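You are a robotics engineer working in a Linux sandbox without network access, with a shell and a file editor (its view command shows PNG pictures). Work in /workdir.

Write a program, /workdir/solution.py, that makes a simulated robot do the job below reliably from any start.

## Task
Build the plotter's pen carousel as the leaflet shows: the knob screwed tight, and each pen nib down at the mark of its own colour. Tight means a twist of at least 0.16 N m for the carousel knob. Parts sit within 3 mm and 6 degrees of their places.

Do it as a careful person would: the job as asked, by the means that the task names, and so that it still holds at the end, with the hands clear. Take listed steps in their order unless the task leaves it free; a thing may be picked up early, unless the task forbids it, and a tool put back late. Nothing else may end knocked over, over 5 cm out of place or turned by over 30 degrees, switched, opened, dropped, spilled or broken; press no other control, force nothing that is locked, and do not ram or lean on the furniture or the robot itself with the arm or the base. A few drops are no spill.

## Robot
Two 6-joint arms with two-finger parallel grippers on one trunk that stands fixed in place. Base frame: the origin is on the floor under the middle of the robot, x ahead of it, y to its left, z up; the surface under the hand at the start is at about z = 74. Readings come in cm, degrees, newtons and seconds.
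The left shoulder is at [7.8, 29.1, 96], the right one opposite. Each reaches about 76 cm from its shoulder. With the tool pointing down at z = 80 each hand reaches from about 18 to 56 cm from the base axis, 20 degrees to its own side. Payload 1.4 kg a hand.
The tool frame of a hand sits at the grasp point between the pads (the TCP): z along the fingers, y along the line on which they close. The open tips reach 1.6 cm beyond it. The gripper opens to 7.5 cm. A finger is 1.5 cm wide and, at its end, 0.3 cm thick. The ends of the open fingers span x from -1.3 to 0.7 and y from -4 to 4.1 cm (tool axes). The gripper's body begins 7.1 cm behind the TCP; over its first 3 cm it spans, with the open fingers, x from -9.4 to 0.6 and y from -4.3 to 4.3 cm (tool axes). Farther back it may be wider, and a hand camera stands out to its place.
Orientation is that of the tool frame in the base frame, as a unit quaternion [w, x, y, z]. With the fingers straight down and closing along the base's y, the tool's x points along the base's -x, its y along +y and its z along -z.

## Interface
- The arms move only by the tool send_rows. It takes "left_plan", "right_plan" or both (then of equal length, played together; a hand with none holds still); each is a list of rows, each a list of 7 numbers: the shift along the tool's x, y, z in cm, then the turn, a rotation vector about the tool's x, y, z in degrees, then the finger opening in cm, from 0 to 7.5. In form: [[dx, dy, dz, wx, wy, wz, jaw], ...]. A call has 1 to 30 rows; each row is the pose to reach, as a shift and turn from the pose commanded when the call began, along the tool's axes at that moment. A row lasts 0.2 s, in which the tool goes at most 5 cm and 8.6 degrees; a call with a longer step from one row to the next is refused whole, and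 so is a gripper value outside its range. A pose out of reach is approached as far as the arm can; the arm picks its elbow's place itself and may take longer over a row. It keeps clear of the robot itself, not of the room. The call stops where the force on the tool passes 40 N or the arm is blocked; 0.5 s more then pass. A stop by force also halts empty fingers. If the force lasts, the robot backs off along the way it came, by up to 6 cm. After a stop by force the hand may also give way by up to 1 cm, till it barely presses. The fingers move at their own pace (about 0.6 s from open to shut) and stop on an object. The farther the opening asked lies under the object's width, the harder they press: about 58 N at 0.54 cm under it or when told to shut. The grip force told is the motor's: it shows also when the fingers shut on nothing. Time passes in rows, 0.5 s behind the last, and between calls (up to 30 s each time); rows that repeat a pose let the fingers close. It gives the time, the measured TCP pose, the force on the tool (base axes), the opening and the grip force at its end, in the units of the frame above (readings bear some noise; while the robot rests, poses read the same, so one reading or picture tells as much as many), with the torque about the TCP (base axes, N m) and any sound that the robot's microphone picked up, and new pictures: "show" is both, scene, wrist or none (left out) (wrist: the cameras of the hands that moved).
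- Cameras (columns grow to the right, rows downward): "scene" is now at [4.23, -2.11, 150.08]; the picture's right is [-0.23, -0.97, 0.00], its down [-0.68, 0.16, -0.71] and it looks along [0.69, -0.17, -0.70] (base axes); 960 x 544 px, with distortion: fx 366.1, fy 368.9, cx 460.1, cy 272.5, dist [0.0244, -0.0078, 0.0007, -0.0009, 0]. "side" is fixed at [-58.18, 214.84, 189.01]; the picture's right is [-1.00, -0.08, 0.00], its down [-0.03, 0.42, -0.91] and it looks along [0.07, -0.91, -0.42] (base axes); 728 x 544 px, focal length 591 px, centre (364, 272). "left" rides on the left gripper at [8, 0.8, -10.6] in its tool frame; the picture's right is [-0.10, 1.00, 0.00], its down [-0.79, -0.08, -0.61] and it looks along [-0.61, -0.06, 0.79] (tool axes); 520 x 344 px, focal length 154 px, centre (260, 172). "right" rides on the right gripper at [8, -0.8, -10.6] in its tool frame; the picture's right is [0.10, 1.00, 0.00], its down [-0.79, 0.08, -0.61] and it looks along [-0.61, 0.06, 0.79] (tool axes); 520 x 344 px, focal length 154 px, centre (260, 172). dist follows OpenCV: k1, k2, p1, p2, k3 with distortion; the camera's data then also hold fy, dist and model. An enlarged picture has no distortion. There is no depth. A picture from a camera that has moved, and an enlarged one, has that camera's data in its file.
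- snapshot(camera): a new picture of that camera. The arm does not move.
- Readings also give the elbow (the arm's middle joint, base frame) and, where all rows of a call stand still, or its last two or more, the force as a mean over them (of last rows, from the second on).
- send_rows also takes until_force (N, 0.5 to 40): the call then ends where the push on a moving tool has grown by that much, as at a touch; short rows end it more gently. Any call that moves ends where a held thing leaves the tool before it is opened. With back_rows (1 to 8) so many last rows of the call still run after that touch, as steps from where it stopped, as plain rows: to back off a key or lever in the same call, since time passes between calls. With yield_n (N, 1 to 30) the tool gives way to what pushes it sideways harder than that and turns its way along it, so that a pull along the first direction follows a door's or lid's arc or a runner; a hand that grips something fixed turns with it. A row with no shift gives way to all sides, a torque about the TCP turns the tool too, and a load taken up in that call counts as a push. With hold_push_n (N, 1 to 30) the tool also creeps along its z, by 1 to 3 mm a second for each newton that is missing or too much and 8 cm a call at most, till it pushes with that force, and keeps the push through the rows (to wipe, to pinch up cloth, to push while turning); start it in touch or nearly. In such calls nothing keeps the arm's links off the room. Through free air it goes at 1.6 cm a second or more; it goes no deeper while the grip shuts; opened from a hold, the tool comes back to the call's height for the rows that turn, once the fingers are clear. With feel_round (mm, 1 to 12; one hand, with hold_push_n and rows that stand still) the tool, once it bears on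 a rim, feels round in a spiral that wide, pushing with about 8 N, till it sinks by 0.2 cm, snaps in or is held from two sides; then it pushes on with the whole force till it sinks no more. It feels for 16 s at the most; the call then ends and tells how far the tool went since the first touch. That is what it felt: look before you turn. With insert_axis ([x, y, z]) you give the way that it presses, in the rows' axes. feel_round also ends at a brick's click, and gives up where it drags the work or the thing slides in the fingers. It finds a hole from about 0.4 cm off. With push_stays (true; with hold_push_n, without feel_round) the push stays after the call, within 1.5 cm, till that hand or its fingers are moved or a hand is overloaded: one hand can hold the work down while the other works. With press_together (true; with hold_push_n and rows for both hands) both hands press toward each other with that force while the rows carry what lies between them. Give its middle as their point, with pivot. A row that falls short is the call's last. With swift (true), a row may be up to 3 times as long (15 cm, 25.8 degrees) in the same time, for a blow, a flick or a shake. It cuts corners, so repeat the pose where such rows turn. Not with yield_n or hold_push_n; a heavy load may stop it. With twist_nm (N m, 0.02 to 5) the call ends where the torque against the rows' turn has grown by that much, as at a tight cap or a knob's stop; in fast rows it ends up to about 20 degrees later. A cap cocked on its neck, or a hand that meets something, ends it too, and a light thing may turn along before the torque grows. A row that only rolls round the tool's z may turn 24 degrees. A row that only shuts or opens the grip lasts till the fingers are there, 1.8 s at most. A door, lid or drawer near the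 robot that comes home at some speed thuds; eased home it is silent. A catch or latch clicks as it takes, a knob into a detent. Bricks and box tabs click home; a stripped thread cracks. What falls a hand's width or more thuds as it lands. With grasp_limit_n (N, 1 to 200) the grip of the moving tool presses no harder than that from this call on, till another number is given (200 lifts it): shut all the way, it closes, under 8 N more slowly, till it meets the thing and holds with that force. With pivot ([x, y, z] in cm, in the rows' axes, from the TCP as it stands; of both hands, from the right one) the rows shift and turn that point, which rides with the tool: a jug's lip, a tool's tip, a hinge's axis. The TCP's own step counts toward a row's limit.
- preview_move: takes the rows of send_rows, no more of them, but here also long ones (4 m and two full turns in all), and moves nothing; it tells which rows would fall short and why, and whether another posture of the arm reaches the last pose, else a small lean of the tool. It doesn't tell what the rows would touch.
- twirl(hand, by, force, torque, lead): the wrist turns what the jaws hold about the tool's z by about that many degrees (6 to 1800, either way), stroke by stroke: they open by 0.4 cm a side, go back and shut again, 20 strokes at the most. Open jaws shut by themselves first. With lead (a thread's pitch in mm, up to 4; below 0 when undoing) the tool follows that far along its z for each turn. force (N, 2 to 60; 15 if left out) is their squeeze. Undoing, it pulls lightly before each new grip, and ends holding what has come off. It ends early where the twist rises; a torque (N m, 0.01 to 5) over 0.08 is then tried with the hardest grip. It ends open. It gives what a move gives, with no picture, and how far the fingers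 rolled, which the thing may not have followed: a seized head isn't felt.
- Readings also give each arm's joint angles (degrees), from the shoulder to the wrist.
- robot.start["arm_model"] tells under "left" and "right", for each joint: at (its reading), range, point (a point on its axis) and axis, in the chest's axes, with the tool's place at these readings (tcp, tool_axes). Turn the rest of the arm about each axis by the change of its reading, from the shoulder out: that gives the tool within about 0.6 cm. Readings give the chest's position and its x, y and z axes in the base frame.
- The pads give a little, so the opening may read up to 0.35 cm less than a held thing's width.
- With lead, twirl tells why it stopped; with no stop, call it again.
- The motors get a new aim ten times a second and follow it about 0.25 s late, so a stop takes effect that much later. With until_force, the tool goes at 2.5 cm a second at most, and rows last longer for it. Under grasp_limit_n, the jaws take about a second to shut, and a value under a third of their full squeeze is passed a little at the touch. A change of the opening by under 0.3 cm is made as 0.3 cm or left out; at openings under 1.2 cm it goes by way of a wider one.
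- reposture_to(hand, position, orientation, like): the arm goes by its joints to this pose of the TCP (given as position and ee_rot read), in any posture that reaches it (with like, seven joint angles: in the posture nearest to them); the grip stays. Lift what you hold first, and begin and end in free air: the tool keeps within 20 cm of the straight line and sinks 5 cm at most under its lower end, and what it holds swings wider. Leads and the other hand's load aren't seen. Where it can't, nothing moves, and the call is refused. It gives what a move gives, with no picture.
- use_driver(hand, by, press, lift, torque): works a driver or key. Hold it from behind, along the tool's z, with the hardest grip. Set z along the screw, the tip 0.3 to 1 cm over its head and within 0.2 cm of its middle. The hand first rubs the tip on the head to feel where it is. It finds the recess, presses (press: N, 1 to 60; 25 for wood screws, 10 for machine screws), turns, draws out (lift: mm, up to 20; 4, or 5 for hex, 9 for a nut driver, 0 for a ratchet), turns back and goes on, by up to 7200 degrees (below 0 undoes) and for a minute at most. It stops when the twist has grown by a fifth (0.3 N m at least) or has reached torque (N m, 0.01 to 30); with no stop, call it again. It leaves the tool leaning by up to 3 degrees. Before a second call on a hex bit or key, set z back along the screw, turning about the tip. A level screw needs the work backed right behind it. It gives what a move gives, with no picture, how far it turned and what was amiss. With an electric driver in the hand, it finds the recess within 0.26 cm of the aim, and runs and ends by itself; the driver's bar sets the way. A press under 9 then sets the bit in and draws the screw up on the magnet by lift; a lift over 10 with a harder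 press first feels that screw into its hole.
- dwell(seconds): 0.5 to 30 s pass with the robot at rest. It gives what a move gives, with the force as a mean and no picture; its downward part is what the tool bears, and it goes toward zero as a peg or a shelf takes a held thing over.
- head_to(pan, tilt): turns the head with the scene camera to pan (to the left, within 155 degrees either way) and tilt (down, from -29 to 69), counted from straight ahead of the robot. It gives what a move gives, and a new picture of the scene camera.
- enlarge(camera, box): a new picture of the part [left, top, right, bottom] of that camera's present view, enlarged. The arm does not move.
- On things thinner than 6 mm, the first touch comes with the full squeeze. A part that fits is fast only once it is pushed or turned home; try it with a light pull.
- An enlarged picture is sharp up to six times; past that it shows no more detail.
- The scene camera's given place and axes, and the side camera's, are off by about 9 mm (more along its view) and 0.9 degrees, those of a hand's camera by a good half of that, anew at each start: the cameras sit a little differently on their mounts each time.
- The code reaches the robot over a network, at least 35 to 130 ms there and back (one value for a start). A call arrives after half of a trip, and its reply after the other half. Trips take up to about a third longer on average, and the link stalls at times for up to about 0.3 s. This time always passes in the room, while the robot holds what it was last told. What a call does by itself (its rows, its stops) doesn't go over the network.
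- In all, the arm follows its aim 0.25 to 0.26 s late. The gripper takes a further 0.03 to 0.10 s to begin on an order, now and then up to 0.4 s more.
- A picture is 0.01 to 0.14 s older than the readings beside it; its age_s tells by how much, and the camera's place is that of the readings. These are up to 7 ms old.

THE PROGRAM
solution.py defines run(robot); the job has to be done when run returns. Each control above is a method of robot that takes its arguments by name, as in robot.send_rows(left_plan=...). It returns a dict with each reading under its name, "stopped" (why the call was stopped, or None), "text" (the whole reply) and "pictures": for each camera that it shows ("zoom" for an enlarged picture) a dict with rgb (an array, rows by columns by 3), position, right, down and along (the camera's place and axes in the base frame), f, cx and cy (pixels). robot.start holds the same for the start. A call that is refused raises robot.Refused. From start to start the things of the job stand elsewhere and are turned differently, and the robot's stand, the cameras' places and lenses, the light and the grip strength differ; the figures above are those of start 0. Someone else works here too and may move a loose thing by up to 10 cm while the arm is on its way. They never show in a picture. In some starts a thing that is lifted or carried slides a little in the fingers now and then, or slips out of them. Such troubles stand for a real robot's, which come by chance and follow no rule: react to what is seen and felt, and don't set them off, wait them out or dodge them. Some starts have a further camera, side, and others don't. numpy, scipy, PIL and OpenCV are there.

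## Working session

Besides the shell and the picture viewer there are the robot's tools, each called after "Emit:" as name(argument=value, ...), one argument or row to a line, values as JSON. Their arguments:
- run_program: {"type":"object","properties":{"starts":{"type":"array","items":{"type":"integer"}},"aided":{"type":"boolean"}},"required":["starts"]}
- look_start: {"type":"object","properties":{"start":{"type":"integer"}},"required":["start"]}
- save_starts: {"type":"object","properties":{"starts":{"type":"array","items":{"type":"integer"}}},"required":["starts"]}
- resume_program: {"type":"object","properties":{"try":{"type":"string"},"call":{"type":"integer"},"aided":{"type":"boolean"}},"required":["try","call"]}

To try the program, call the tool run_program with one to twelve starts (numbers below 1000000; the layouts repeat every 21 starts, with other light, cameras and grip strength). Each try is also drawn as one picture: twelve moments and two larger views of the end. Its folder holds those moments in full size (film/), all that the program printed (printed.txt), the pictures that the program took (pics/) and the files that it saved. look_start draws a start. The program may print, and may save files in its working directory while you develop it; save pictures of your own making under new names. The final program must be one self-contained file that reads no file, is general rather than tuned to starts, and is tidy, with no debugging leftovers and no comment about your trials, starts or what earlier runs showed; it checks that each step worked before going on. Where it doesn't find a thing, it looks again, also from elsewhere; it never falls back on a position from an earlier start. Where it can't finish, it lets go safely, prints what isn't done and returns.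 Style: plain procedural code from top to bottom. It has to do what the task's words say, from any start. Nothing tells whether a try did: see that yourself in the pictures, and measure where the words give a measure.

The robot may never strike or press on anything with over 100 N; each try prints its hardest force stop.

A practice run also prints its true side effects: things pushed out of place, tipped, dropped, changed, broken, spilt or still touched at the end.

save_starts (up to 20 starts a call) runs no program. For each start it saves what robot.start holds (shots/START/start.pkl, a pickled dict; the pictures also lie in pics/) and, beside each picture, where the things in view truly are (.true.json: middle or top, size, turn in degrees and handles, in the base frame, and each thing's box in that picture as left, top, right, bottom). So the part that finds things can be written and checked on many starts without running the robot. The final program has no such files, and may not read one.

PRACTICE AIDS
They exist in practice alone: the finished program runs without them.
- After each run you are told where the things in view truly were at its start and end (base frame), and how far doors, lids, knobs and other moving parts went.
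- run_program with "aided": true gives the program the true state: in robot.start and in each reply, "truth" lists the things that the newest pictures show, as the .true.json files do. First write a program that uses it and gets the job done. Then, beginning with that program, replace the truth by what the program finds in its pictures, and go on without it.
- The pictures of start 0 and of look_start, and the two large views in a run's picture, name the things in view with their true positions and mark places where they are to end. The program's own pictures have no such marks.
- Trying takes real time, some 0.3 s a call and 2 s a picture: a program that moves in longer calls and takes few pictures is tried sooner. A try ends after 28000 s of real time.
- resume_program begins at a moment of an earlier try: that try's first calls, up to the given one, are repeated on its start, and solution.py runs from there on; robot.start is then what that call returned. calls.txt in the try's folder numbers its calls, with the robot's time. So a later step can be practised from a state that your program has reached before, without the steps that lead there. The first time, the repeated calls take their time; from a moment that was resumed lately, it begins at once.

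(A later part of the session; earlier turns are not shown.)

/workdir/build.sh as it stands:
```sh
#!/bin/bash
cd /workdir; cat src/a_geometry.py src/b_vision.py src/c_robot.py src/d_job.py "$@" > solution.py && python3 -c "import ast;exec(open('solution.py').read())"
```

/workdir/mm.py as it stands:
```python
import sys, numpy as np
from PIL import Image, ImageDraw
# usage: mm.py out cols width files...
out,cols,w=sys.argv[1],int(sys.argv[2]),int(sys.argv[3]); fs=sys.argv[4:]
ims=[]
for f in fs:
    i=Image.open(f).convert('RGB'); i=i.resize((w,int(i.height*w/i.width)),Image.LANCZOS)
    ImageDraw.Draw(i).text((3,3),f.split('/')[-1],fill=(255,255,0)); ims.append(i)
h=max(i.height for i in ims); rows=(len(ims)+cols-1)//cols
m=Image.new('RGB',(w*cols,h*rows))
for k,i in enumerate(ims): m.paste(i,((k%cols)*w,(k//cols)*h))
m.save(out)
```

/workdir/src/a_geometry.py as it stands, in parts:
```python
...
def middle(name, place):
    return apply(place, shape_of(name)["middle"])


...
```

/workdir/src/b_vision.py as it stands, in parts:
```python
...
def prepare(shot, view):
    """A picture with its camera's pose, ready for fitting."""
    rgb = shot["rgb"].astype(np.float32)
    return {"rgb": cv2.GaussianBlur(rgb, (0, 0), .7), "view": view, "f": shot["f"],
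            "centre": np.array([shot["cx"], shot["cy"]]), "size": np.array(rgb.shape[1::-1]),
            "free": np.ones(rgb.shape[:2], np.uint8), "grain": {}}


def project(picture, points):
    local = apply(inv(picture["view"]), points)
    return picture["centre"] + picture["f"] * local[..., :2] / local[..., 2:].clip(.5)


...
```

```bash
cd /workdir; sed -n '1,175p' runs/008_start7/log.txt | sed 's/ true .*//; s/  */ /g' | cut -c1-170; tail -1 runs/008_start7/log.txt
```

```text
survey
 #1 1s l [31.1 12.2 96.9] n1 d[0. 0. 0.] err[0. 0.01 0.01] 0.1 F [-0. -1. 0.] Tz -0.01 jaw 7.5 0 
 #2 4s l [ 18.9 50.9 100. ] n15 d[-12.06 38.77 3.07] err[-0.06 -0.06 0.03] 0.2 F [-1. -2. -2.] Tz -0.02 jaw 7.5 0 
 #3 5s r [ 25.1 -47.3 96.9] n1 d[0. 0. 0.] err[0. 0. 0.] 0.0 F [ 0. -0. -1.] Tz -0.03 jaw 7.5 0 
 #4 8s r [ 19. -50.9 99.9] n12 d[-6.08 -3.66 3.09] err[ 0.01 0.06 -0.1 ] 0.6 F [ 0. 1. -0.] Tz 0.04 jaw 7.5 0 
 L1 base 0.84 g6 at [ 54.23 -22.1 76.93] moved [-1.67 -0.9 0.93] [ 1. -0.8 16.4] tilt 1.2
 L2 disc 0.71 g6 at [60.74 18.75 75.82] moved [ 0.21 -0.92 -0.18] [ 1.1 -0.6 1.3] tilt 1.3
 L3 red 0.59 g31 at [ 48.07 -47.52 78.04] moved [-0.46 0.56 -1.46] [ 0.6 -0.8 0. ] tilt 1.0
 L4 black 0.60 g31 at [49.9 6.3 79.55] moved [-1.15 -0.17 0.05] [ 1.2 -1.6 0. ] tilt 2.0
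 L5 yellow 0.54 g31 at [49.51 15.09 79.28] moved [-1.38 -0.45 -0.22] [ 1.7 -0.6 0. ] tilt 1.8
 L6 orange 0.54 g31 at [ 47.58 -54.87 79.77] moved [-1.22 1.56 0.27] [-2.9 -3.6 0. ] tilt 4.6
 L7 blue 0.60 g31 at [ 47.43 -42.87 78.58] moved [-0.72 0.71 -0.92] [ 0.2 -1.3 -0. ] tilt 1.3
 L8 green 0.58 g31 at [50.36 1.95 79.25] moved [-1.28 -0.09 -0.25] [ 1. -1.4 0. ] tilt 1.7
 L9 pink 0.33 g31 at [ 65.87 -36.04 78.6 ] moved [-1.26 -0.34 -0.9 ] [90.3 -1.5 -1.5] tilt 90.4
 L10 pink 0.30 g31 at [ 71.34 -15.93 80.31] moved [ 2.03 -0.69 0.81] [-2.4 -8.6 0. ] tilt 8.9
 L11 pink 0.54 g31 at [ 47.37 -50.74 79.65] moved [-1.17 1.28 0.15] [-2.1 -3.4 -0. ] tilt 4.0
 L12 purple 0.60 g31 at [49.55 10.64 79.64] moved [-1.57 -0.39 0.14] [ 1.1 -1.6 0. ] tilt 1.9
 L13 knob 0.44 g40 at [ 62.19 -52.11 75.59] moved [-0.48 0.15 -0.41] [-2.6 -4.8 0. ] tilt 5.5
 L14 knob 0.29 g40 at [32.08 40.19 75.05] moved [-1.59 2.16 -0.95] [-62.5 -21.5 -2.6] tilt 66.1
 L15 knob 0.20 g40 at [53.28 15.27 76.48] moved [ 1.09 -2.2 0.48] [-52.9 -46.7 -2.9] tilt 70.5
 L16 knob 0.51 g40 at [68.31 29.35 73.21] moved [ 0.41 1.18 -2.79] [-66.5 0.3 -0.2] tilt 66.5
 L17 tube 0.71 g25 at [ 59.31 -41.02 74.97] moved [ 0.11 -0.13 -1.03] [ 0.4 -1.3 0. ] tilt 1.4
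calibrate_camera left
 #15 18s l [ 19. 51. 100.] n1 d[0. 0. 0.] err[0. 0.01 0.01] 0.0 F [-0. -0. 0.] Tz -0.01 jaw 7.5 0 
 #16 23s l [31. 18. 87.] n23 d[ 12.05 -32.96 -13.05] err[-0. 0.04 0.02] 0.1 F [-1. 1. -2.] Tz 0.03 jaw 7.5 0 
 L18 fingers 0.82 g15 at [31.26 17.93 86.84] moved [ 0.26 -0.11 -0.13] [-0.2 0.1 0.1] tilt 179.6 
calibrate_arm left
 #18 24s l [31. 18. 87.] n1 d[0. 0. 0.] err[ 0. -0.01 0. ] 0.1 F [-0. 0. 0.] Tz 0.01 jaw 7.5 0 
 #19 26s l [39.8 -6.7 89. ] n10 d[ 8.82 -24.86 1.98] err[-0.06 0.1 -0.04] 0.3 F [-2. 2. 0.] Tz 0.01 jaw 7.5 0 
 L19 base 0.76 g55 at [ 52.47 -22.4 76.93] moved [-1.16 -0.54 -0.84] [ 0.8 1.6 -1. ] tilt 1.8
 -> offset [0.56 0.47 0.27] twist [-1.02 -1.64 -0.61]
 #21 29s l [40.3 -6.3 89.2] n1 d[ 0. -0. 0.] err[0. 0. 0.] 0.0 F [-1. 2. 0.] Tz -0.01 jaw 7.5 0 
 #22 34s l [ 18.9 50.7 100.1] n22 d[-21.32 57.26 10.77] err[-0.07 -0.25 0.14] 0.4 F [-1. 0. -1.] Tz -0.02 jaw 7.5 0 
calibrate_camera right
 #23 35s r [ 19. -51. 100.] n1 d[-0. 0. 0.] err[ 0. -0.01 0. ] 0.0 F [-0. 0. -0.] Tz -0.01 jaw 7.5 0 
 #24 40s r [ 31.2 -18.2 87. ] n23 d[ 11.98 32.97 -12.95] err[ 0.2 -0.19 -0.02] 0.7 F [-1. -2. 0.] Tz -0.02 jaw 7.5 0 
 L20 fingers 0.81 g15 at [ 30.17 -18.34 87.97] moved [-1.03 -0.15 1.04] [ 0.3 0.5 -0.5] tilt 179.6 
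calibrate_arm right
 #26 41s r [ 31.2 -18.2 87. ] n1 d[-0. 0. 0.] err[ 0. -0. -0.] 0.0 F [-1. -1. -1.] Tz 0.03 jaw 7.5 0 
 #27 44s r [ 49.6 -22.3 89. ] n11 d[18.48 -4.35 2.02] err[-0.07 0.2 0.03] 0.4 F [-2. 0. 0.] Tz 0.02 jaw 7.5 0 
 L21 base 0.82 g55 at [ 52.03 -23.04 76.71] moved [-1.59 -1.18 -1.06] [ 0.1 4.4 -4.4] tilt 4.4
 -> offset [0.61 0.97 0.83] twist [-1.11 -4.32 -4.36]
 #29 46s r [ 50.2 -21.4 89.9] n1 d[-0. 0. -0.] err[0.01 0. 0.01] 0.0 F [-1. -1. -0.] Tz 0.01 jaw 7.5 0 
 #30 50s r [ 19. -51.1 99.8] n16 d[-31.23 -29.63 10.13] err[ 0.04 -0.07 -0.2 ] 0.3 F [-2. 2. -1.] Tz 0.01 jaw 7.5 0 
take base 25
plan_grasp base 25
 -> right heading 16 outward 10 lean 25 room 9.9
 #31 51s r [ 19. -51.1 99.8] n1 d[ 0. -0. 0.] err[-0. 0. -0.] 0.0 F [-1. 0. -2.] Tz 0.02 jaw 7.5 0 
 #32 54s r [ 53. -21.9 85.4] n17 d[ 34.22 29.1 -14.44] err[-0.23 0.02 0.02] 0.4 F [-2. -0. -0.] Tz 0.01 jaw 7.5 0 
 L22 base 0.80 g5 at [ 53.5 -21.46 77.89] moved [-0.12 0.4 0.12] [0.2 0.3 0.3] tilt 0.3
 #34 56s r [ 53.2 -21.5 82.2] n4 d[ 0.14 0.35 -3.1 ] err[0.1 0.02 0.16] 0.5 F [ 0. -0. 0.] Tz 0.03 jaw 4.6 0 
 #35 57s r [ 53.1 -21.5 81.9] n2 d[-0.1 -0.02 -0.16] err[ 0.03 0.01 -0.07] 0.2 F [1. 1. 0.] Tz 0.04 jaw 4.6 0 
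 L23 base 0.80 g1 at [ 53.51 -21.49 77.65] moved [ 0.03 -0.04 0.02] [ 0. -0.2 -0.1] tilt 0.2
 #37 59s r [ 53.1 -21.6 81.8] n2 d[-0.01 -0.05 -0.11] err[-0.04 0.02 -0.03] 0.2 F [-0. -0. -1.] Tz 0.01 jaw 4.6 0 
 #38 60s r [ 53.2 -21.6 79.3] n3 d[ 0.04 -0.02 -2.57] err[0.05 0.02 0.11] 0.2 F [-0. 1. 0.] Tz 0.02 jaw 4.6 0 
 #39 61s r [ 53.2 -21.7 79.2] n2 d[-0.05 -0.02 -0.11] err[ 0.02 -0.07 -0.02] 0.3 F [0. 0. 1.] Tz -0.02 jaw 4.6 0 
 #40 63s r [ 53.2 -21.7 79. ] n3 d[0. 0. 0.] err[ 0.04 0.01 -0.15] 0.3 F [-0. -0. 1.] Tz 0.08 jaw 1.99 28 {'grasp_limit_n': 30} 
 #41 64s r [ 51.6 -21.9 80. ] n3 d[0. 0. 2.] err[-1.6 -0.23 -1.06] 3.7 F [ 3. -0. -12.] Tz 0.01 jaw 1.99 28 
 L24 base 0.81 g3 at [ 51.86 -21.8 78.51] moved [ 0. 0.01 -0.04] [ 0.2 -1. -0.2] tilt 2.7
 -> grip point [-0.01 0.01 0.76] lean 24.1 side 0.0
set_down right
 #43 66s r [ 51.7 -21.8 81.5] n2 d[0. 0. 1.5] err[0.09 0.09 0. ] 0.4 F [ 0. 0. -12.] Tz 0.0 jaw 1.99 28 
 #44 68s r [35. -6.8 80.7] n10 d[-16.94 15.58 -0.4 ] err[ 0.18 -0.56 -0.41] 1.4 F [ 1. -0. -11.] Tz 0.04 jaw 1.99 28 
 L25 base 0.80 g3 at [35.19 -6.6 79.21] moved [-0. -0. -0.] [ 0. 0. -0.] tilt 1.3
 #46 70s r [34.9 -6.4 80.1] n2 d[-0.18 0.56 -0.59] err[ 0.12 -0.19 0.01] 0.7 F [ -0. -0. -11.] Tz -0.02 jaw 1.99 28 
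 #47 71s r [34.8 -6.2 80. ] n2 d[-0.12 0.19 -0.01] err[ 0.02 0.04 -0.07] 0.2 F [ -1. -0. -11.] Tz 0.0 jaw 1.99 28 
 #48 72s r [34.8 -6.2 80. ] n2 d[-0.02 -0.04 0.07] err[ 0.02 0.04 -0.05] 0.2 F [ -0. 0. -12.] Tz -0.01 jaw 1.99 28 
 #49 73s r [34.7 -6.3 79.2] n6 d[-0.02 -0.04 -1.45] err[-0.1 -0.07 0.61] 0.2 F [ 1. 0. -1.] Tz 0.03 jaw 1.99 28 {'until_force': 8} stopped in row 5 (right hand): the forc
 TEXT right joints allow a turn about the tool's z of: [120.0, -120.0] | stopped in row 5 (right hand): the force on the tool changed by as much as was asked; the command
let_go right
 #50 75s r [34.8 -6.2 79.3] n3 d[0. 0. 0.] err[0.08 0.08 0.09] 0.1 F [-1. 0. 0.] Tz -0.04 jaw 3.19 0 
 #51 76s r [34.8 -6.2 82.7] n4 d[0. 0. 3.5] err[ 0.04 -0.02 -0.11] 0.2 F [ 0. 0. -1.] Tz -0.01 jaw 3.19 0 
 L26 base 0.79 g3 at [34.97 -6.1 77.76] moved [ 0.07 -0.02 0.03] [ 0.3 -0.2 0.1] tilt 0.2
take tube 20
plan_grasp tube 20
 -> right heading -23 outward -11 lean 20 room 3.1
 #53 78s r [34.7 -6.3 85.6] n2 d[-0. -0. 3.] err[-0.13 -0.07 0.02] 0.2 F [ 1. -1. -1.] Tz 0.01 jaw 3.19 0 
 #54 82s r [ 58.3 -40.4 83.3] n16 d[ 23.71 -34.17 -2.37] err[-0.11 0.02 0.11] 0.6 F [0. 0. 1.] Tz 0.01 jaw 7.49 0 
 L27 tube 0.71 g5 at [ 58.99 -40.31 76.17] moved [0.33 0.26 0.36] [-1.8 -0.6 0. ] tilt 2.0
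 #56 83s r [ 58.7 -40.1 80.4] n3 d[ 0.42 0.28 -2.96] err[0.01 0.06 0.02] 0.1 F [-0. 0. 1.] Tz 0.02 jaw 6.17 0 
 L28 tube 0.68 g1 at [ 59.04 -40.01 76.08] moved [ 0.05 0.3 -0.09] [ 0. 1.1 -0. ] tilt 1.9
 #58 84s r [ 58.8 -39.9 80.1] n2 d[ 0.06 0.24 -0.3 ] err[ 0.05 -0.06 0.01] 0.3 F [ 2. -1. -1.] Tz 0.02 jaw 6.17 0 
 #59 86s r [ 58.7 -39.9 79.8] n2 d[-0.05 0.06 -0.01] err[-0.11 -0.04 -0.21] 0.3 F [ 2. -0. -0.] Tz 0.01 jaw 6.17 0 
 #60 86s r [ 58.8 -39.8 80. ] n2 d[0.11 0.04 0.21] err[ 0.01 0.05 -0.02] 0.1 F [-3. 0. -1.] Tz 0.02 jaw 6.17 0 
 #61 88s r [ 58.8 -39.9 77.7] n3 d[-0.01 -0.05 -2.58] err[ 0.06 -0.03 0.28] 0.3 F [-1. 0. -0.] Tz -0.02 jaw 6.17 0 
 #62 89s r [ 58.7 -39.8 77.3] n2 d[-0.06 0.03 -0.28] err[-0.07 0.02 -0.12] 0.3 F [ 2. -1. -1.] Tz 0.02 jaw 6.17 0 
 #63 90s r [ 58.9 -39.8 77.5] n2 d[ 0.07 -0.02 0.12] err[0.14 0.02 0.08] 0.4 F [-3. 1. 0.] Tz -0.02 jaw 6.17 0 
 #64 92s r [ 58.9 -39.8 77.4] n3 d[0. 0. 0.] err[-0.02 -0.02 -0.09] 0.3 F [ 0. 0. -0.] Tz 0.05 jaw 3.5 27 {'grasp_limit_n': 30} 
 #65 93s r [ 58.8 -39.8 79.2] n3 d[ 0. -0. 2.] err[-0.04 0.01 -0.24] 0.2 F [ 1. -1. -2.] Tz 0.0 jaw 3.5 27 
 L29 tube 0.58 g3 at [ 59.07 -39.98 77.9 ] moved [ 0.06 -0.02 0.07] [-0.4 0.3 -0. ] tilt 2.4
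 -> grip point [0.02 0.01 0.82] lean 20.1 side 0.4
bring_over right
 #67 95s r [ 58.2 -39.8 86.4] n4 d[-0. 0. 7.5] err[-0.6 0.06 -0.32] 1.4 F [ 5. -1. 0.] Tz 0.01 jaw 3.5 27 
 #68 98s r [35.3 -6.5 85.1] n16 d[-23.48 33.52 -1.01] err[ 0.52 -0.28 -0.25] 1.6 F [-2. -3. -1.] Tz 0.04 jaw 3.5 27 
 L30 base 0.80 g5 at [35.01 -6.18 77.68] moved [ 0.04 -0.1 0.06] [-0.3 -0.3 -0. ] tilt 0.4
 L31 tube 0.53 g3 at [35.66 -6.35 83.7 ] moved [ 0.09 0.08 -0.07] [ 0.2 -0.3 0. ] tilt 1.6
 #71 100s r [34.8 -6.5 85.4] n2 d[-0.59 0.16 0.38] err[ 0.08 -0.09 -0.07] 0.3 F [ 0. 0. -1.] Tz -0.02 jaw 3.5 27 
 #72 101s r [34.7 -6.3 85.4] n2 d[-0.08 0.09 0.07] err[-0.04 0.13 -0.03] 0.3 F [ 0. 1. -1.] Tz 0.0 jaw 3.5 28 
 #73 102s r [34.7 -6.4 85.5] n2 d[ 0.04 -0.13 0.03] err[0. 0.01 0.05] 0.4 F [-1. -1. 1.] Tz 0.02 jaw 3.5 27 
line_up right 4.9
 #74 103s r [34.7 -6.4 83.2] n3 d[-0. -0.01 -2.45] err[-0.07 0. 0.17] 0.4 F [ 0. -0. -0.] Tz -0.03 jaw 3.5 27 
 #75 104s r [34.7 -6.4 83. ] n2 d[ 0.07 -0. -0.17] err[-0.03 0. -0.05] 0.1 F [-1. 0. -0.] Tz -0.07 jaw 3.5 27 
 L32 base 0.81 g1 at [35.08 -6.24 77.67] moved [ 0.05 -0.04 0.04] [ 0. -0. -0.2] tilt 0.0
 L33 tube 0.46 g1 at [34.9 -6.32 81.75] moved [-0.1 -0.13 0.18] [ 1.1 1.6 -0. ] tilt 2.0
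 misfit tube [0.23 0.08 1.97] turn 2.0
 #78 106s r [34.9 -6.3 82.9] n2 d[ 0.14 0.11 -0.08] err[ 0.01 0.02 -0.02] 0.6 F [-0. 0. -0.] Tz 0.0 jaw 3.5 27 
 #79 107s r [34.9 -6.4 82.8] n2 d[-0.01 -0.02 0.02] err[-0. -0.07 -0.09] 0.2 F [ 1. 0. -0.] Tz -0.01 jaw 3.5 26 
 #80 108s r [34.9 -6.2 82.9] n2 d[0. 0.07 0.09] err[0.08 0.09 0.04] 0.3 F [ 0. -1. -0.] Tz -0.04 jaw 3.5 27 
 L34 base 0.80 g1 at [35.06 -6.18 77.6 ] moved [-0.02 0.06 -0.02] [-0. -0.2 0.4] tilt 0.2
 L35 tube 0.51 g1 at [35.19 -6.1 81.7 ] moved [-0. 0.05 -0.04] [-0.3 -2.2 -0. ] tilt 2.3
 misfit tube [0.19 0.03 2.29] turn 2.3
 #83 109s r [34.9 -6.3 82.9] n2 d[-0.07 -0.09 -0.03] err[-0.03 -0.02 -0.04] 0.2 F [-0. -1. 0.] Tz 0.0 jaw 3.5 27 
 L36 base 0.81 g1 at [35.11 -6.29 77.65] moved [ 0.04 -0.1 0.03] [-0. 0.2 -0.3] tilt 0.2
 L37 tube 0.56 g1 at [35.01 -6.21 81.6 ] moved [-0. -0.01 0. ] [-0.1 -0.1 -0. ] tilt 0.3
 misfit tube [ 0.11 -0.07 0.29] turn 0.4
 #86 110s r [35. -6.3 83. ] n2 d[ 0.09 -0.07 0.07] err[0.06 0.08 0.07] 0.3 F [-0. -1. 0.] Tz -0.02 jaw 3.5 27 
 #87 111s r [34.9 -6.5 82.8] n2 d[-0.06 -0.08 -0.07] err[-0.03 -0.08 -0.11] 0.2 F [ 0. 1. -1.] Tz 0.01 jaw 3.5 28 
 #88 112s r [34.9 -6.5 82.8] n2 d[0.03 0.08 0.11] err[ 0.01 -0.03 -0.06] 0.2 F [-0. -0. -0.] Tz 0.04 jaw 3.5 27 
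 L38 base 0.80 g1 at [35.1 -6.25 77.65] moved [0. 0.04 0.02] [-0. 0. -0.1] tilt 0.0
 L39 tube 0.57 g1 at [35.11 -6.32 81.59] moved [ 0. 0. -0.] [ 0. -0. 0.] tilt 0.1
 misfit tube [ 0.07 -0.08 0.13] turn 0.1
 -> offset [0.64 0.96 0.27] twist [-1.29 -4.19 -4.31]
lower right
 #91 114s r [34.9 -6.4 81.9] n4 d[-0.01 0.07 -1.12] err[-0.04 0.02 0.21] 0.2 F [-0. 0. 0.] Tz 0.02 jaw 3.5 28 
 L40 base 0.81 g1 at [35.02 -6.18 77.61] moved [-0.08 0.07 -0.01] [ 0.1 -0. 0.1] tilt 0.1
 L41 tube 0.54 g1 at [35.07 -6.21 80.69] moved [ 0. 0.01 -0. ] [0. 0. 0.] tilt 0.1
 #94 116s r [34.9 -6.3 79.8] n6 d[-0.04 0.03 -2.09] err[ 0.02 -0. 0. ] 0.1 F [ 0. 0. -0.] Tz -0.01 jaw 3.5 27 
 L42 base 0.80 g1 at [35. -6.16 77.62] moved [-0.03 0.02 -0. ] [-0. 0. -0.] tilt 0.0
 L43 tube 0.52 g1 at [35.06 -6.17 78.59] moved [ 0.01 0.02 -0.01] [ 0.2 0. -0. ] tilt 0.3
 #97 118s r [34.8 -6.3 78. ] n5 d[-0.06 0.02 -1.86] err[0.01 0.02 0.01] 0.5 F [-0. -0. 0.] Tz 0.02 jaw 3.5 28 
 L44 base 0.80 g1 at [34.99 -6.12 77.61] moved [-0.01 0.04 -0.02] [ 0. -0.2 0.1] tilt 0.2
 L45 tube 0.50 g1 at [35. -6.16 76.71] moved [-0.02 -0.03 -0.05] [-1.4 1. -0. ] tilt 1.4
let_go right
 #100 120s r [34.8 -6.3 78. ] n3 d[0. 0. 0.] err[-0.02 -0.02 -0.03] 0.0 F [1. 0. 0.] Tz 0.0 jaw 4.81 0 
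 #101 121s r [34.8 -6.3 81.3] n4 d[0. 0. 3.5] err[ 0.01 0.04 -0.21] 0.0 F [ 0. 0. -2.] Tz 0.01 jaw 4.81 0 
take disc 20
plan_grasp disc 20
 -> left heading 13 outward -12 lean 29 room 0.9
 #102 122s r [34.8 -6.3 81.3] n1 d[0. 0. 0.] err[0. 0.01 0.01] 0.0 F [-0. 0. -1.] Tz 0.0 jaw 4.81 0 
 #103 127s r [ 19. -50.9 100.2] n19 d[-15.82 -44.74 18.72] err[0.03 0.08 0.2 ] 0.4 F [-1. 1. -1.] Tz 0.0 jaw 4.81 0 
 #104 128s l [ 19. 50.8 100.1] n1 d[-0. -0. 0.] err[0. 0. 0.] 0.0 F [ 0. 0. -0.] Tz 0.03 jaw 7.5 0 
 #105 132s l [60.6 18.8 83. ] n21 d[ 41.64 -32.04 -17.19] err[0. 0.07 0.04] 0.4 F [ 4. -1. -2.] Tz 0.02 jaw 7.5 0 
 L46 disc 0.72 g5 at [59.56 19.09 75.7 ] moved [-1.5 0.22 0.28] [0.3 1.2 0.1] tilt 1.6
 #107 134s l [59.1 19. 80. ] n4 d[-1.47 0.14 -2.95] err[-0.01 0.04 -0.01] 0.4 F [-1. 0. 0.] Tz -0.02 jaw 6.19 0 
 L47 disc 0.71 g1 at [59.54 18.99 75.62] moved [-0.02 -0.09 -0.09] [-0.1 0.1 0.1] tilt 1.6
 #109 135s l [59.1 18.9 79.8] n2 d[-0.01 -0.13 -0.27] err[ 0.02 -0. 0.02] 0.4 F [-1. 0. 1.] Tz -0.03 jaw 6.19 0 
 #110 136s l [59.1 18.9 77.3] n3 d[-0.02 0. -2.62] err[-0.03 0.02 0.13] 0.5 F [-1. 0. 0.] Tz 0.0 jaw 6.19 0 
 #111 138s l [59.2 18.8 77.2] n2 d[ 0.03 -0.02 -0.13] err[ 0.1 -0.06 0.05] 0.2 F [1. 0. 1.] Tz 0.0 jaw 6.19 0 
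 #112 138s l [59.1 18.8 77.1] n2 d[-0.1 0.06 -0.05] err[-0.01 -0.02 -0.09] 0.2 F [-3. 1. 2.] Tz -0.01 jaw 6.19 0 
 #113 141s l [59.1 18.9 77.1] n3 d[0. 0. 0.] err[-0.01 0.05 0.04] 0.2 F [ 2. -0. 2.] Tz -0.01 jaw 3.59 27 {'grasp_limit_n': 30} 
 #114 142s l [58.9 18.9 78.7] n3 d[0. 0. 2.] err[-0.17 0.02 -0.39] 0.5 F [ 0. -1. -1.] Tz 0.02 jaw 3.59 27 
 L48 disc 0.72 g3 at [59.38 19.06 77.25] moved [0.04 0.01 0.03] [-0.2 -0.1 0.2] tilt 1.8
 -> grip point [-0.08 0.01 0.86] lean 29.2 side 0.3
bring_over left
 #116 144s l [58.9 18.9 87.8] n4 d[0. 0. 9.] err[-0.04 0.04 0.09] 0.0 F [-3. 1. -2.] Tz 0.04 jaw 3.59 27 
 #117 147s l [34.7 -5.7 85.2] n14 d[-24.3 -24.78 -2.75] err[0.07 0.14 0.11] 0.2 F [ 1. -1. 0.] Tz 0.0 jaw 3.59 27 
 L49 base 0.78 g5 at [35.14 -5.44 77.81] moved [0.14 0.68 0.18] [ 0.4 -0.3 -0.4] tilt 0.5
 L50 disc 0.72 g3 at [35.12 -5.92 83.53] moved [ 0. -0.01 -0. ] [-0. 0. 0.] tilt 0.6
 #120 149s l [34.7 -5.1 84.9] n2 d[0.03 0.5 0.07] err[-0.1 0. -0.13] 0.2 F [-0. 2. 0.] Tz -0.01 jaw 3.59 27 
 #121 150s l [34.8 -5.2 85.2] n2 d[ 0.1 -0. 0.13] err[ 0.04 -0.13 0.11] 0.3 F [-1. 2. 0.] Tz 0.01 jaw 3.59 26 
 #122 151s l [34.8 -5.1 85. ] n2 d[-0.04 0.13 -0.11] err[-0.01 0.01 -0.05] 0.3 F [-1. -1. -0.] Tz 0.02 jaw 3.59 27 
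line_up left 2.1
 #123 152s l [34.8 -5.1 82.8] n3 d[ 0.01 -0.01 -2.35] err[ 0.06 -0.02 0.16] 0.2 F [-0. 1. -0.] Tz 0.0 jaw 3.59 27 
 #124 153s l [34.7 -5. 82.5] n2 d[-0.06 0.02 -0.16] err[-0.02 0.12 -0.16] 0.3 F [-0. -1. -1.] Tz -0.02 jaw 3.59 27 
 #125 154s l [34.9 -5.2 82.8] n2 d[ 0.02 -0.12 0.16] err[ 0.1 -0.1 0.14] 0.1 F [-1. 1. 1.] Tz -0.01 jaw 3.59 27 
 L51 base 0.78 g1 at [35.27 -5.35 77.56] moved [ 0.11 0.06 -0.07] [0.1 0.1 0.3] tilt 0.1
 L52 disc 0.72 g1 at [35.25 -5.5 81.4 ] moved [-0. 0. -0.] [-0. -0. 0.1] tilt 0.1
 misfit disc [0.15 0.2 0.13] turn 0.2
 #128 156s l [34.8 -5. 82.7] n2 d[ 0.02 0.15 -0.2 ] err[-0.06 0.03 0.02] 0.2 F [-0. 0. -0.] Tz -0.03 jaw 3.59 26 
 L53 base 0.77 g1 at [35.29 -5.29 77.62] moved [ 0.03 0.06 -0.01] [0.1 0.1 0. ] tilt 0.2
 L54 disc 0.73 g1 at [35.19 -5.3 81.23] moved [-0. 0. 0.] [ 0. 0. -0.] tilt 0.1
 misfit disc [0.1 0.03 0.06] turn 0.1
 #131 157s l [34.9 -5. 82.7] n2 d[ 0.1 0.01 -0.03] err[-0.02 0.01 0. ] 0.1 F [-1. 1. -1.] Tz 0.03 jaw 3.59 27 
 L55 base 0.78 g1 at [35.3 -5.31 77.62] moved [ 0.01 -0.02 -0. ] [-0. -0. 0.] tilt 0.0
 L56 disc 0.73 g1 at [35.27 -5.28 81.2 ] moved [-0. 0. -0.] [-0. -0. 0.] tilt 0.0
real 226 cpu 25
```

```bash
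cd /workdir/runs/008_start7 && ls L0[6-9]* | tr '\n' ' '; python3 ../../mm.py ../../pics/a.png 3 600 L013* L016* L009* L029* L033* L035* L049* L052* L055* $(ls L*red.jpg | sed -n '2p;4p;5p;7p') $(ls L*base.jpg | tail -n 7 | head -n 1) $(ls L*black.jpg | tail -n 1); grep -A60 "^take red" log.txt | grep -E "^  L|misfit|->" | sed 's/ true .*//; s/  */ /g'
```

```text
L060_disc.jpg L061_red.jpg L062_red.jpg L063_red.jpg L064_base.jpg L065_red.jpg L066_base.jpg L067_red.jpg L068_base.jpg L069_red.jpg L070_base.jpg L071_red.jpg L072_base.jpg L073_red.jpg L074_black.jpg L075_black.jpg L076_black.jpg L077_base.jpg L078_black.jpg L079_base.jpg L080_black.jpg L081_base.jpg L082_black.jpg L083_base.jpg L084_black.jpg L085_base.jpg L086_black.jpg  -> right heading 2 outward -22 lean 20 room 2.3
 L61 red 0.70 g5 at [ 47.76 -46.14 79.22] moved [0.43 0.63 0.05] [ 1.5 -1. 0. ] tilt 1.8
 L62 red 0.68 g1 at [ 47.77 -46.32 79.25] moved [ 0.01 -0.19 0.03] [ 0.3 -1.2 -0. ] tilt 2.8
 L63 red 0.65 g3 at [ 47.84 -46.36 83.4 ] moved [ 0.2 0.02 -0.3 ] [-0.4 1.6 0. ] tilt 1.5
 -> grip point [-0.11 0.02 1.23] lean 21.9 side 0.2
 L64 base 0.72 g5 at [35.03 -6.11 77.5 ] moved [-0.15 -0.73 -0.12] [0. 0.5 0.2] tilt 0.5
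 L65 red 0.66 g3 at [36.48 -9.65 87.07] moved [ 0. -0. 0.01] [ 0.1 -0.2 0. ] tilt 0.7
 L66 base 0.70 g1 at [35.02 -6.14 77.62] moved [ 0.03 -0.03 -0.01] [ 0.1 0. -0.3] tilt 0.1
 L67 red 0.66 g1 at [ 36.48 -10.23 82.43] moved [-0.01 -0. -0. ] [-0.1 0.4 -0. ] tilt 0.2
 misfit red [ 0.06 -0.03 0.21] turn 0.3
 -> offset [0.51 0.99 0.46] twist [-1.03 -4.43 -4.41]
 L68 base 0.70 g1 at [34.99 -6.15 77.62] moved [-0.03 -0.01 -0. ] [ 0. -0. -0.1] tilt 0.0
 L69 red 0.67 g1 at [ 36.44 -10.25 81.29] moved [ 0. 0. -0.01] [-0.1 0.2 0. ] tilt 0.5
 L70 base 0.71 g1 at [34.9 -6.03 77.6 ] moved [-0.09 0.12 -0.02] [-0. 0. 0.2] tilt 0.0
 L71 red 0.63 g1 at [ 36.43 -10.25 80.02] moved [-0.01 -0.01 0.02] [-0. -0.4 0. ] tilt 0.3
 L72 base 0.71 g1 at [34.9 -6.05 77.65] moved [ 0. -0.02 0.02] [0.5 0. 0. ] tilt 0.5
 L73 red 0.53 g1 at [ 36.48 -10.1 78.7 ] moved [ 0.01 0.01 -0.01] [ 0.1 -0.1 0. ] tilt 0.5
 -> left heading -46 outward -28 lean 20 room 2.2
 L74 black 0.72 g5 at [49.25 6.55 79.39] moved [-0.92 0.2 0.22] [-2.7 -0.8 0. ] tilt 2.8
 L75 black 0.68 g1 at [49.42 6.69 79.2 ] moved [ 0.18 0.14 -0.19] [ 0.8 0.6 -0. ] tilt 1.9
```

View /workdir/pics/a.png

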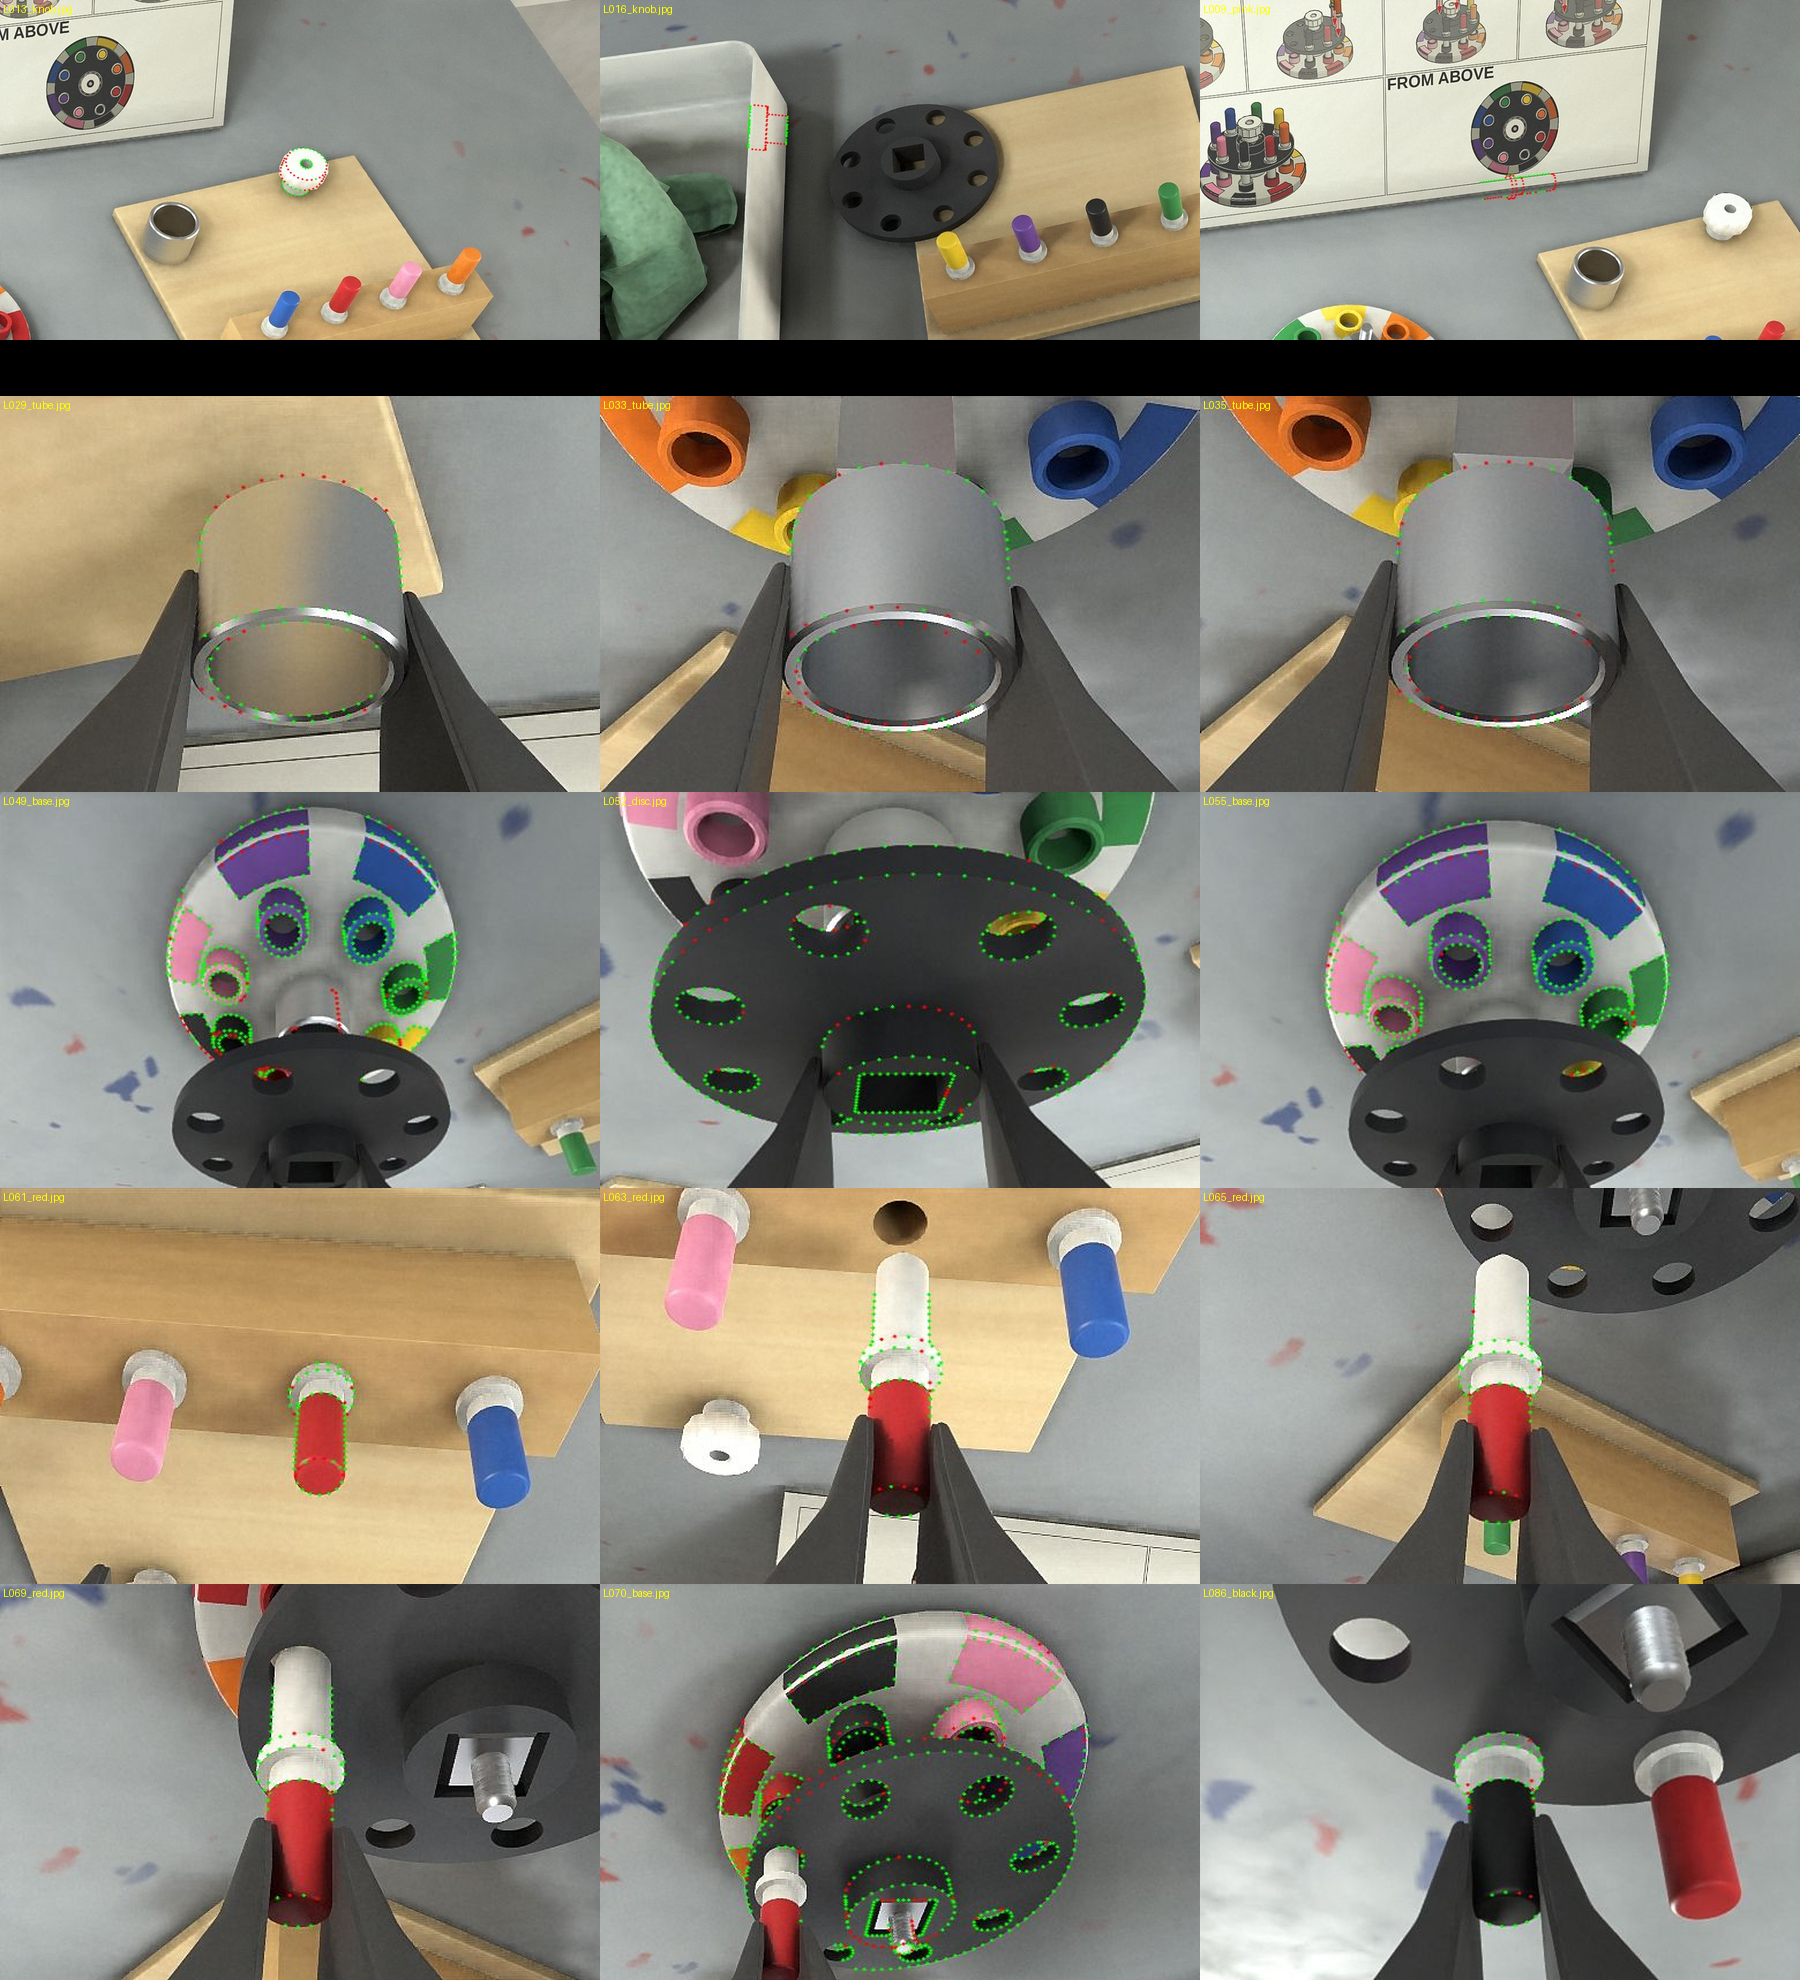

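```bash
cd /workdir && cat > lib.py <<'E'
import pickle,time,sys,glob
exec(open('/workdir/src/a_geometry.py').read()+open('/workdir/src/b_vision.py').read())
from PIL import Image
np.set_printoptions(precision=2,suppress=True,linewidth=200)
def fits(run):
    return {f['id']:f for f in pickle.load(open(glob.glob(f'/workdir/runs/{run}*')[0]+'/fits.pkl','rb'))}
def raw(f): return cv2.imdecode(f['png'],1)
def pic(f):
    p=prepare(dict(f['shot'],rgb=raw(f)),f['view']); p['free']=cv2.imdecode(f['free'],0); return p
def crop(f,n,r=130,k=3):
    p=pic(f); u,v=project(p,middle(n,f['scene'][n])).astype(int); im=np.pad(raw(f),((r,r),(r,r),(0,0)))
    return cv2.resize(im[v:v+2*r,u:u+2*r],None,fx=k,fy=k,interpolation=cv2.INTER_CUBIC)
E
python3 - <<'E'
exec(open('lib.py').read())
F=fits('008_start7'); G=fits('008_start4'); t=[i for i,f in G.items() if f['names']==['tube']]
Image.fromarray(np.hstack([crop(F[33],'tube',125,2.5),crop(F[28],'tube',125,2.5),crop(G[t[3]],'tube',125,2.5)])).save('pics/a.png')
E
```

```text
(no output)
```

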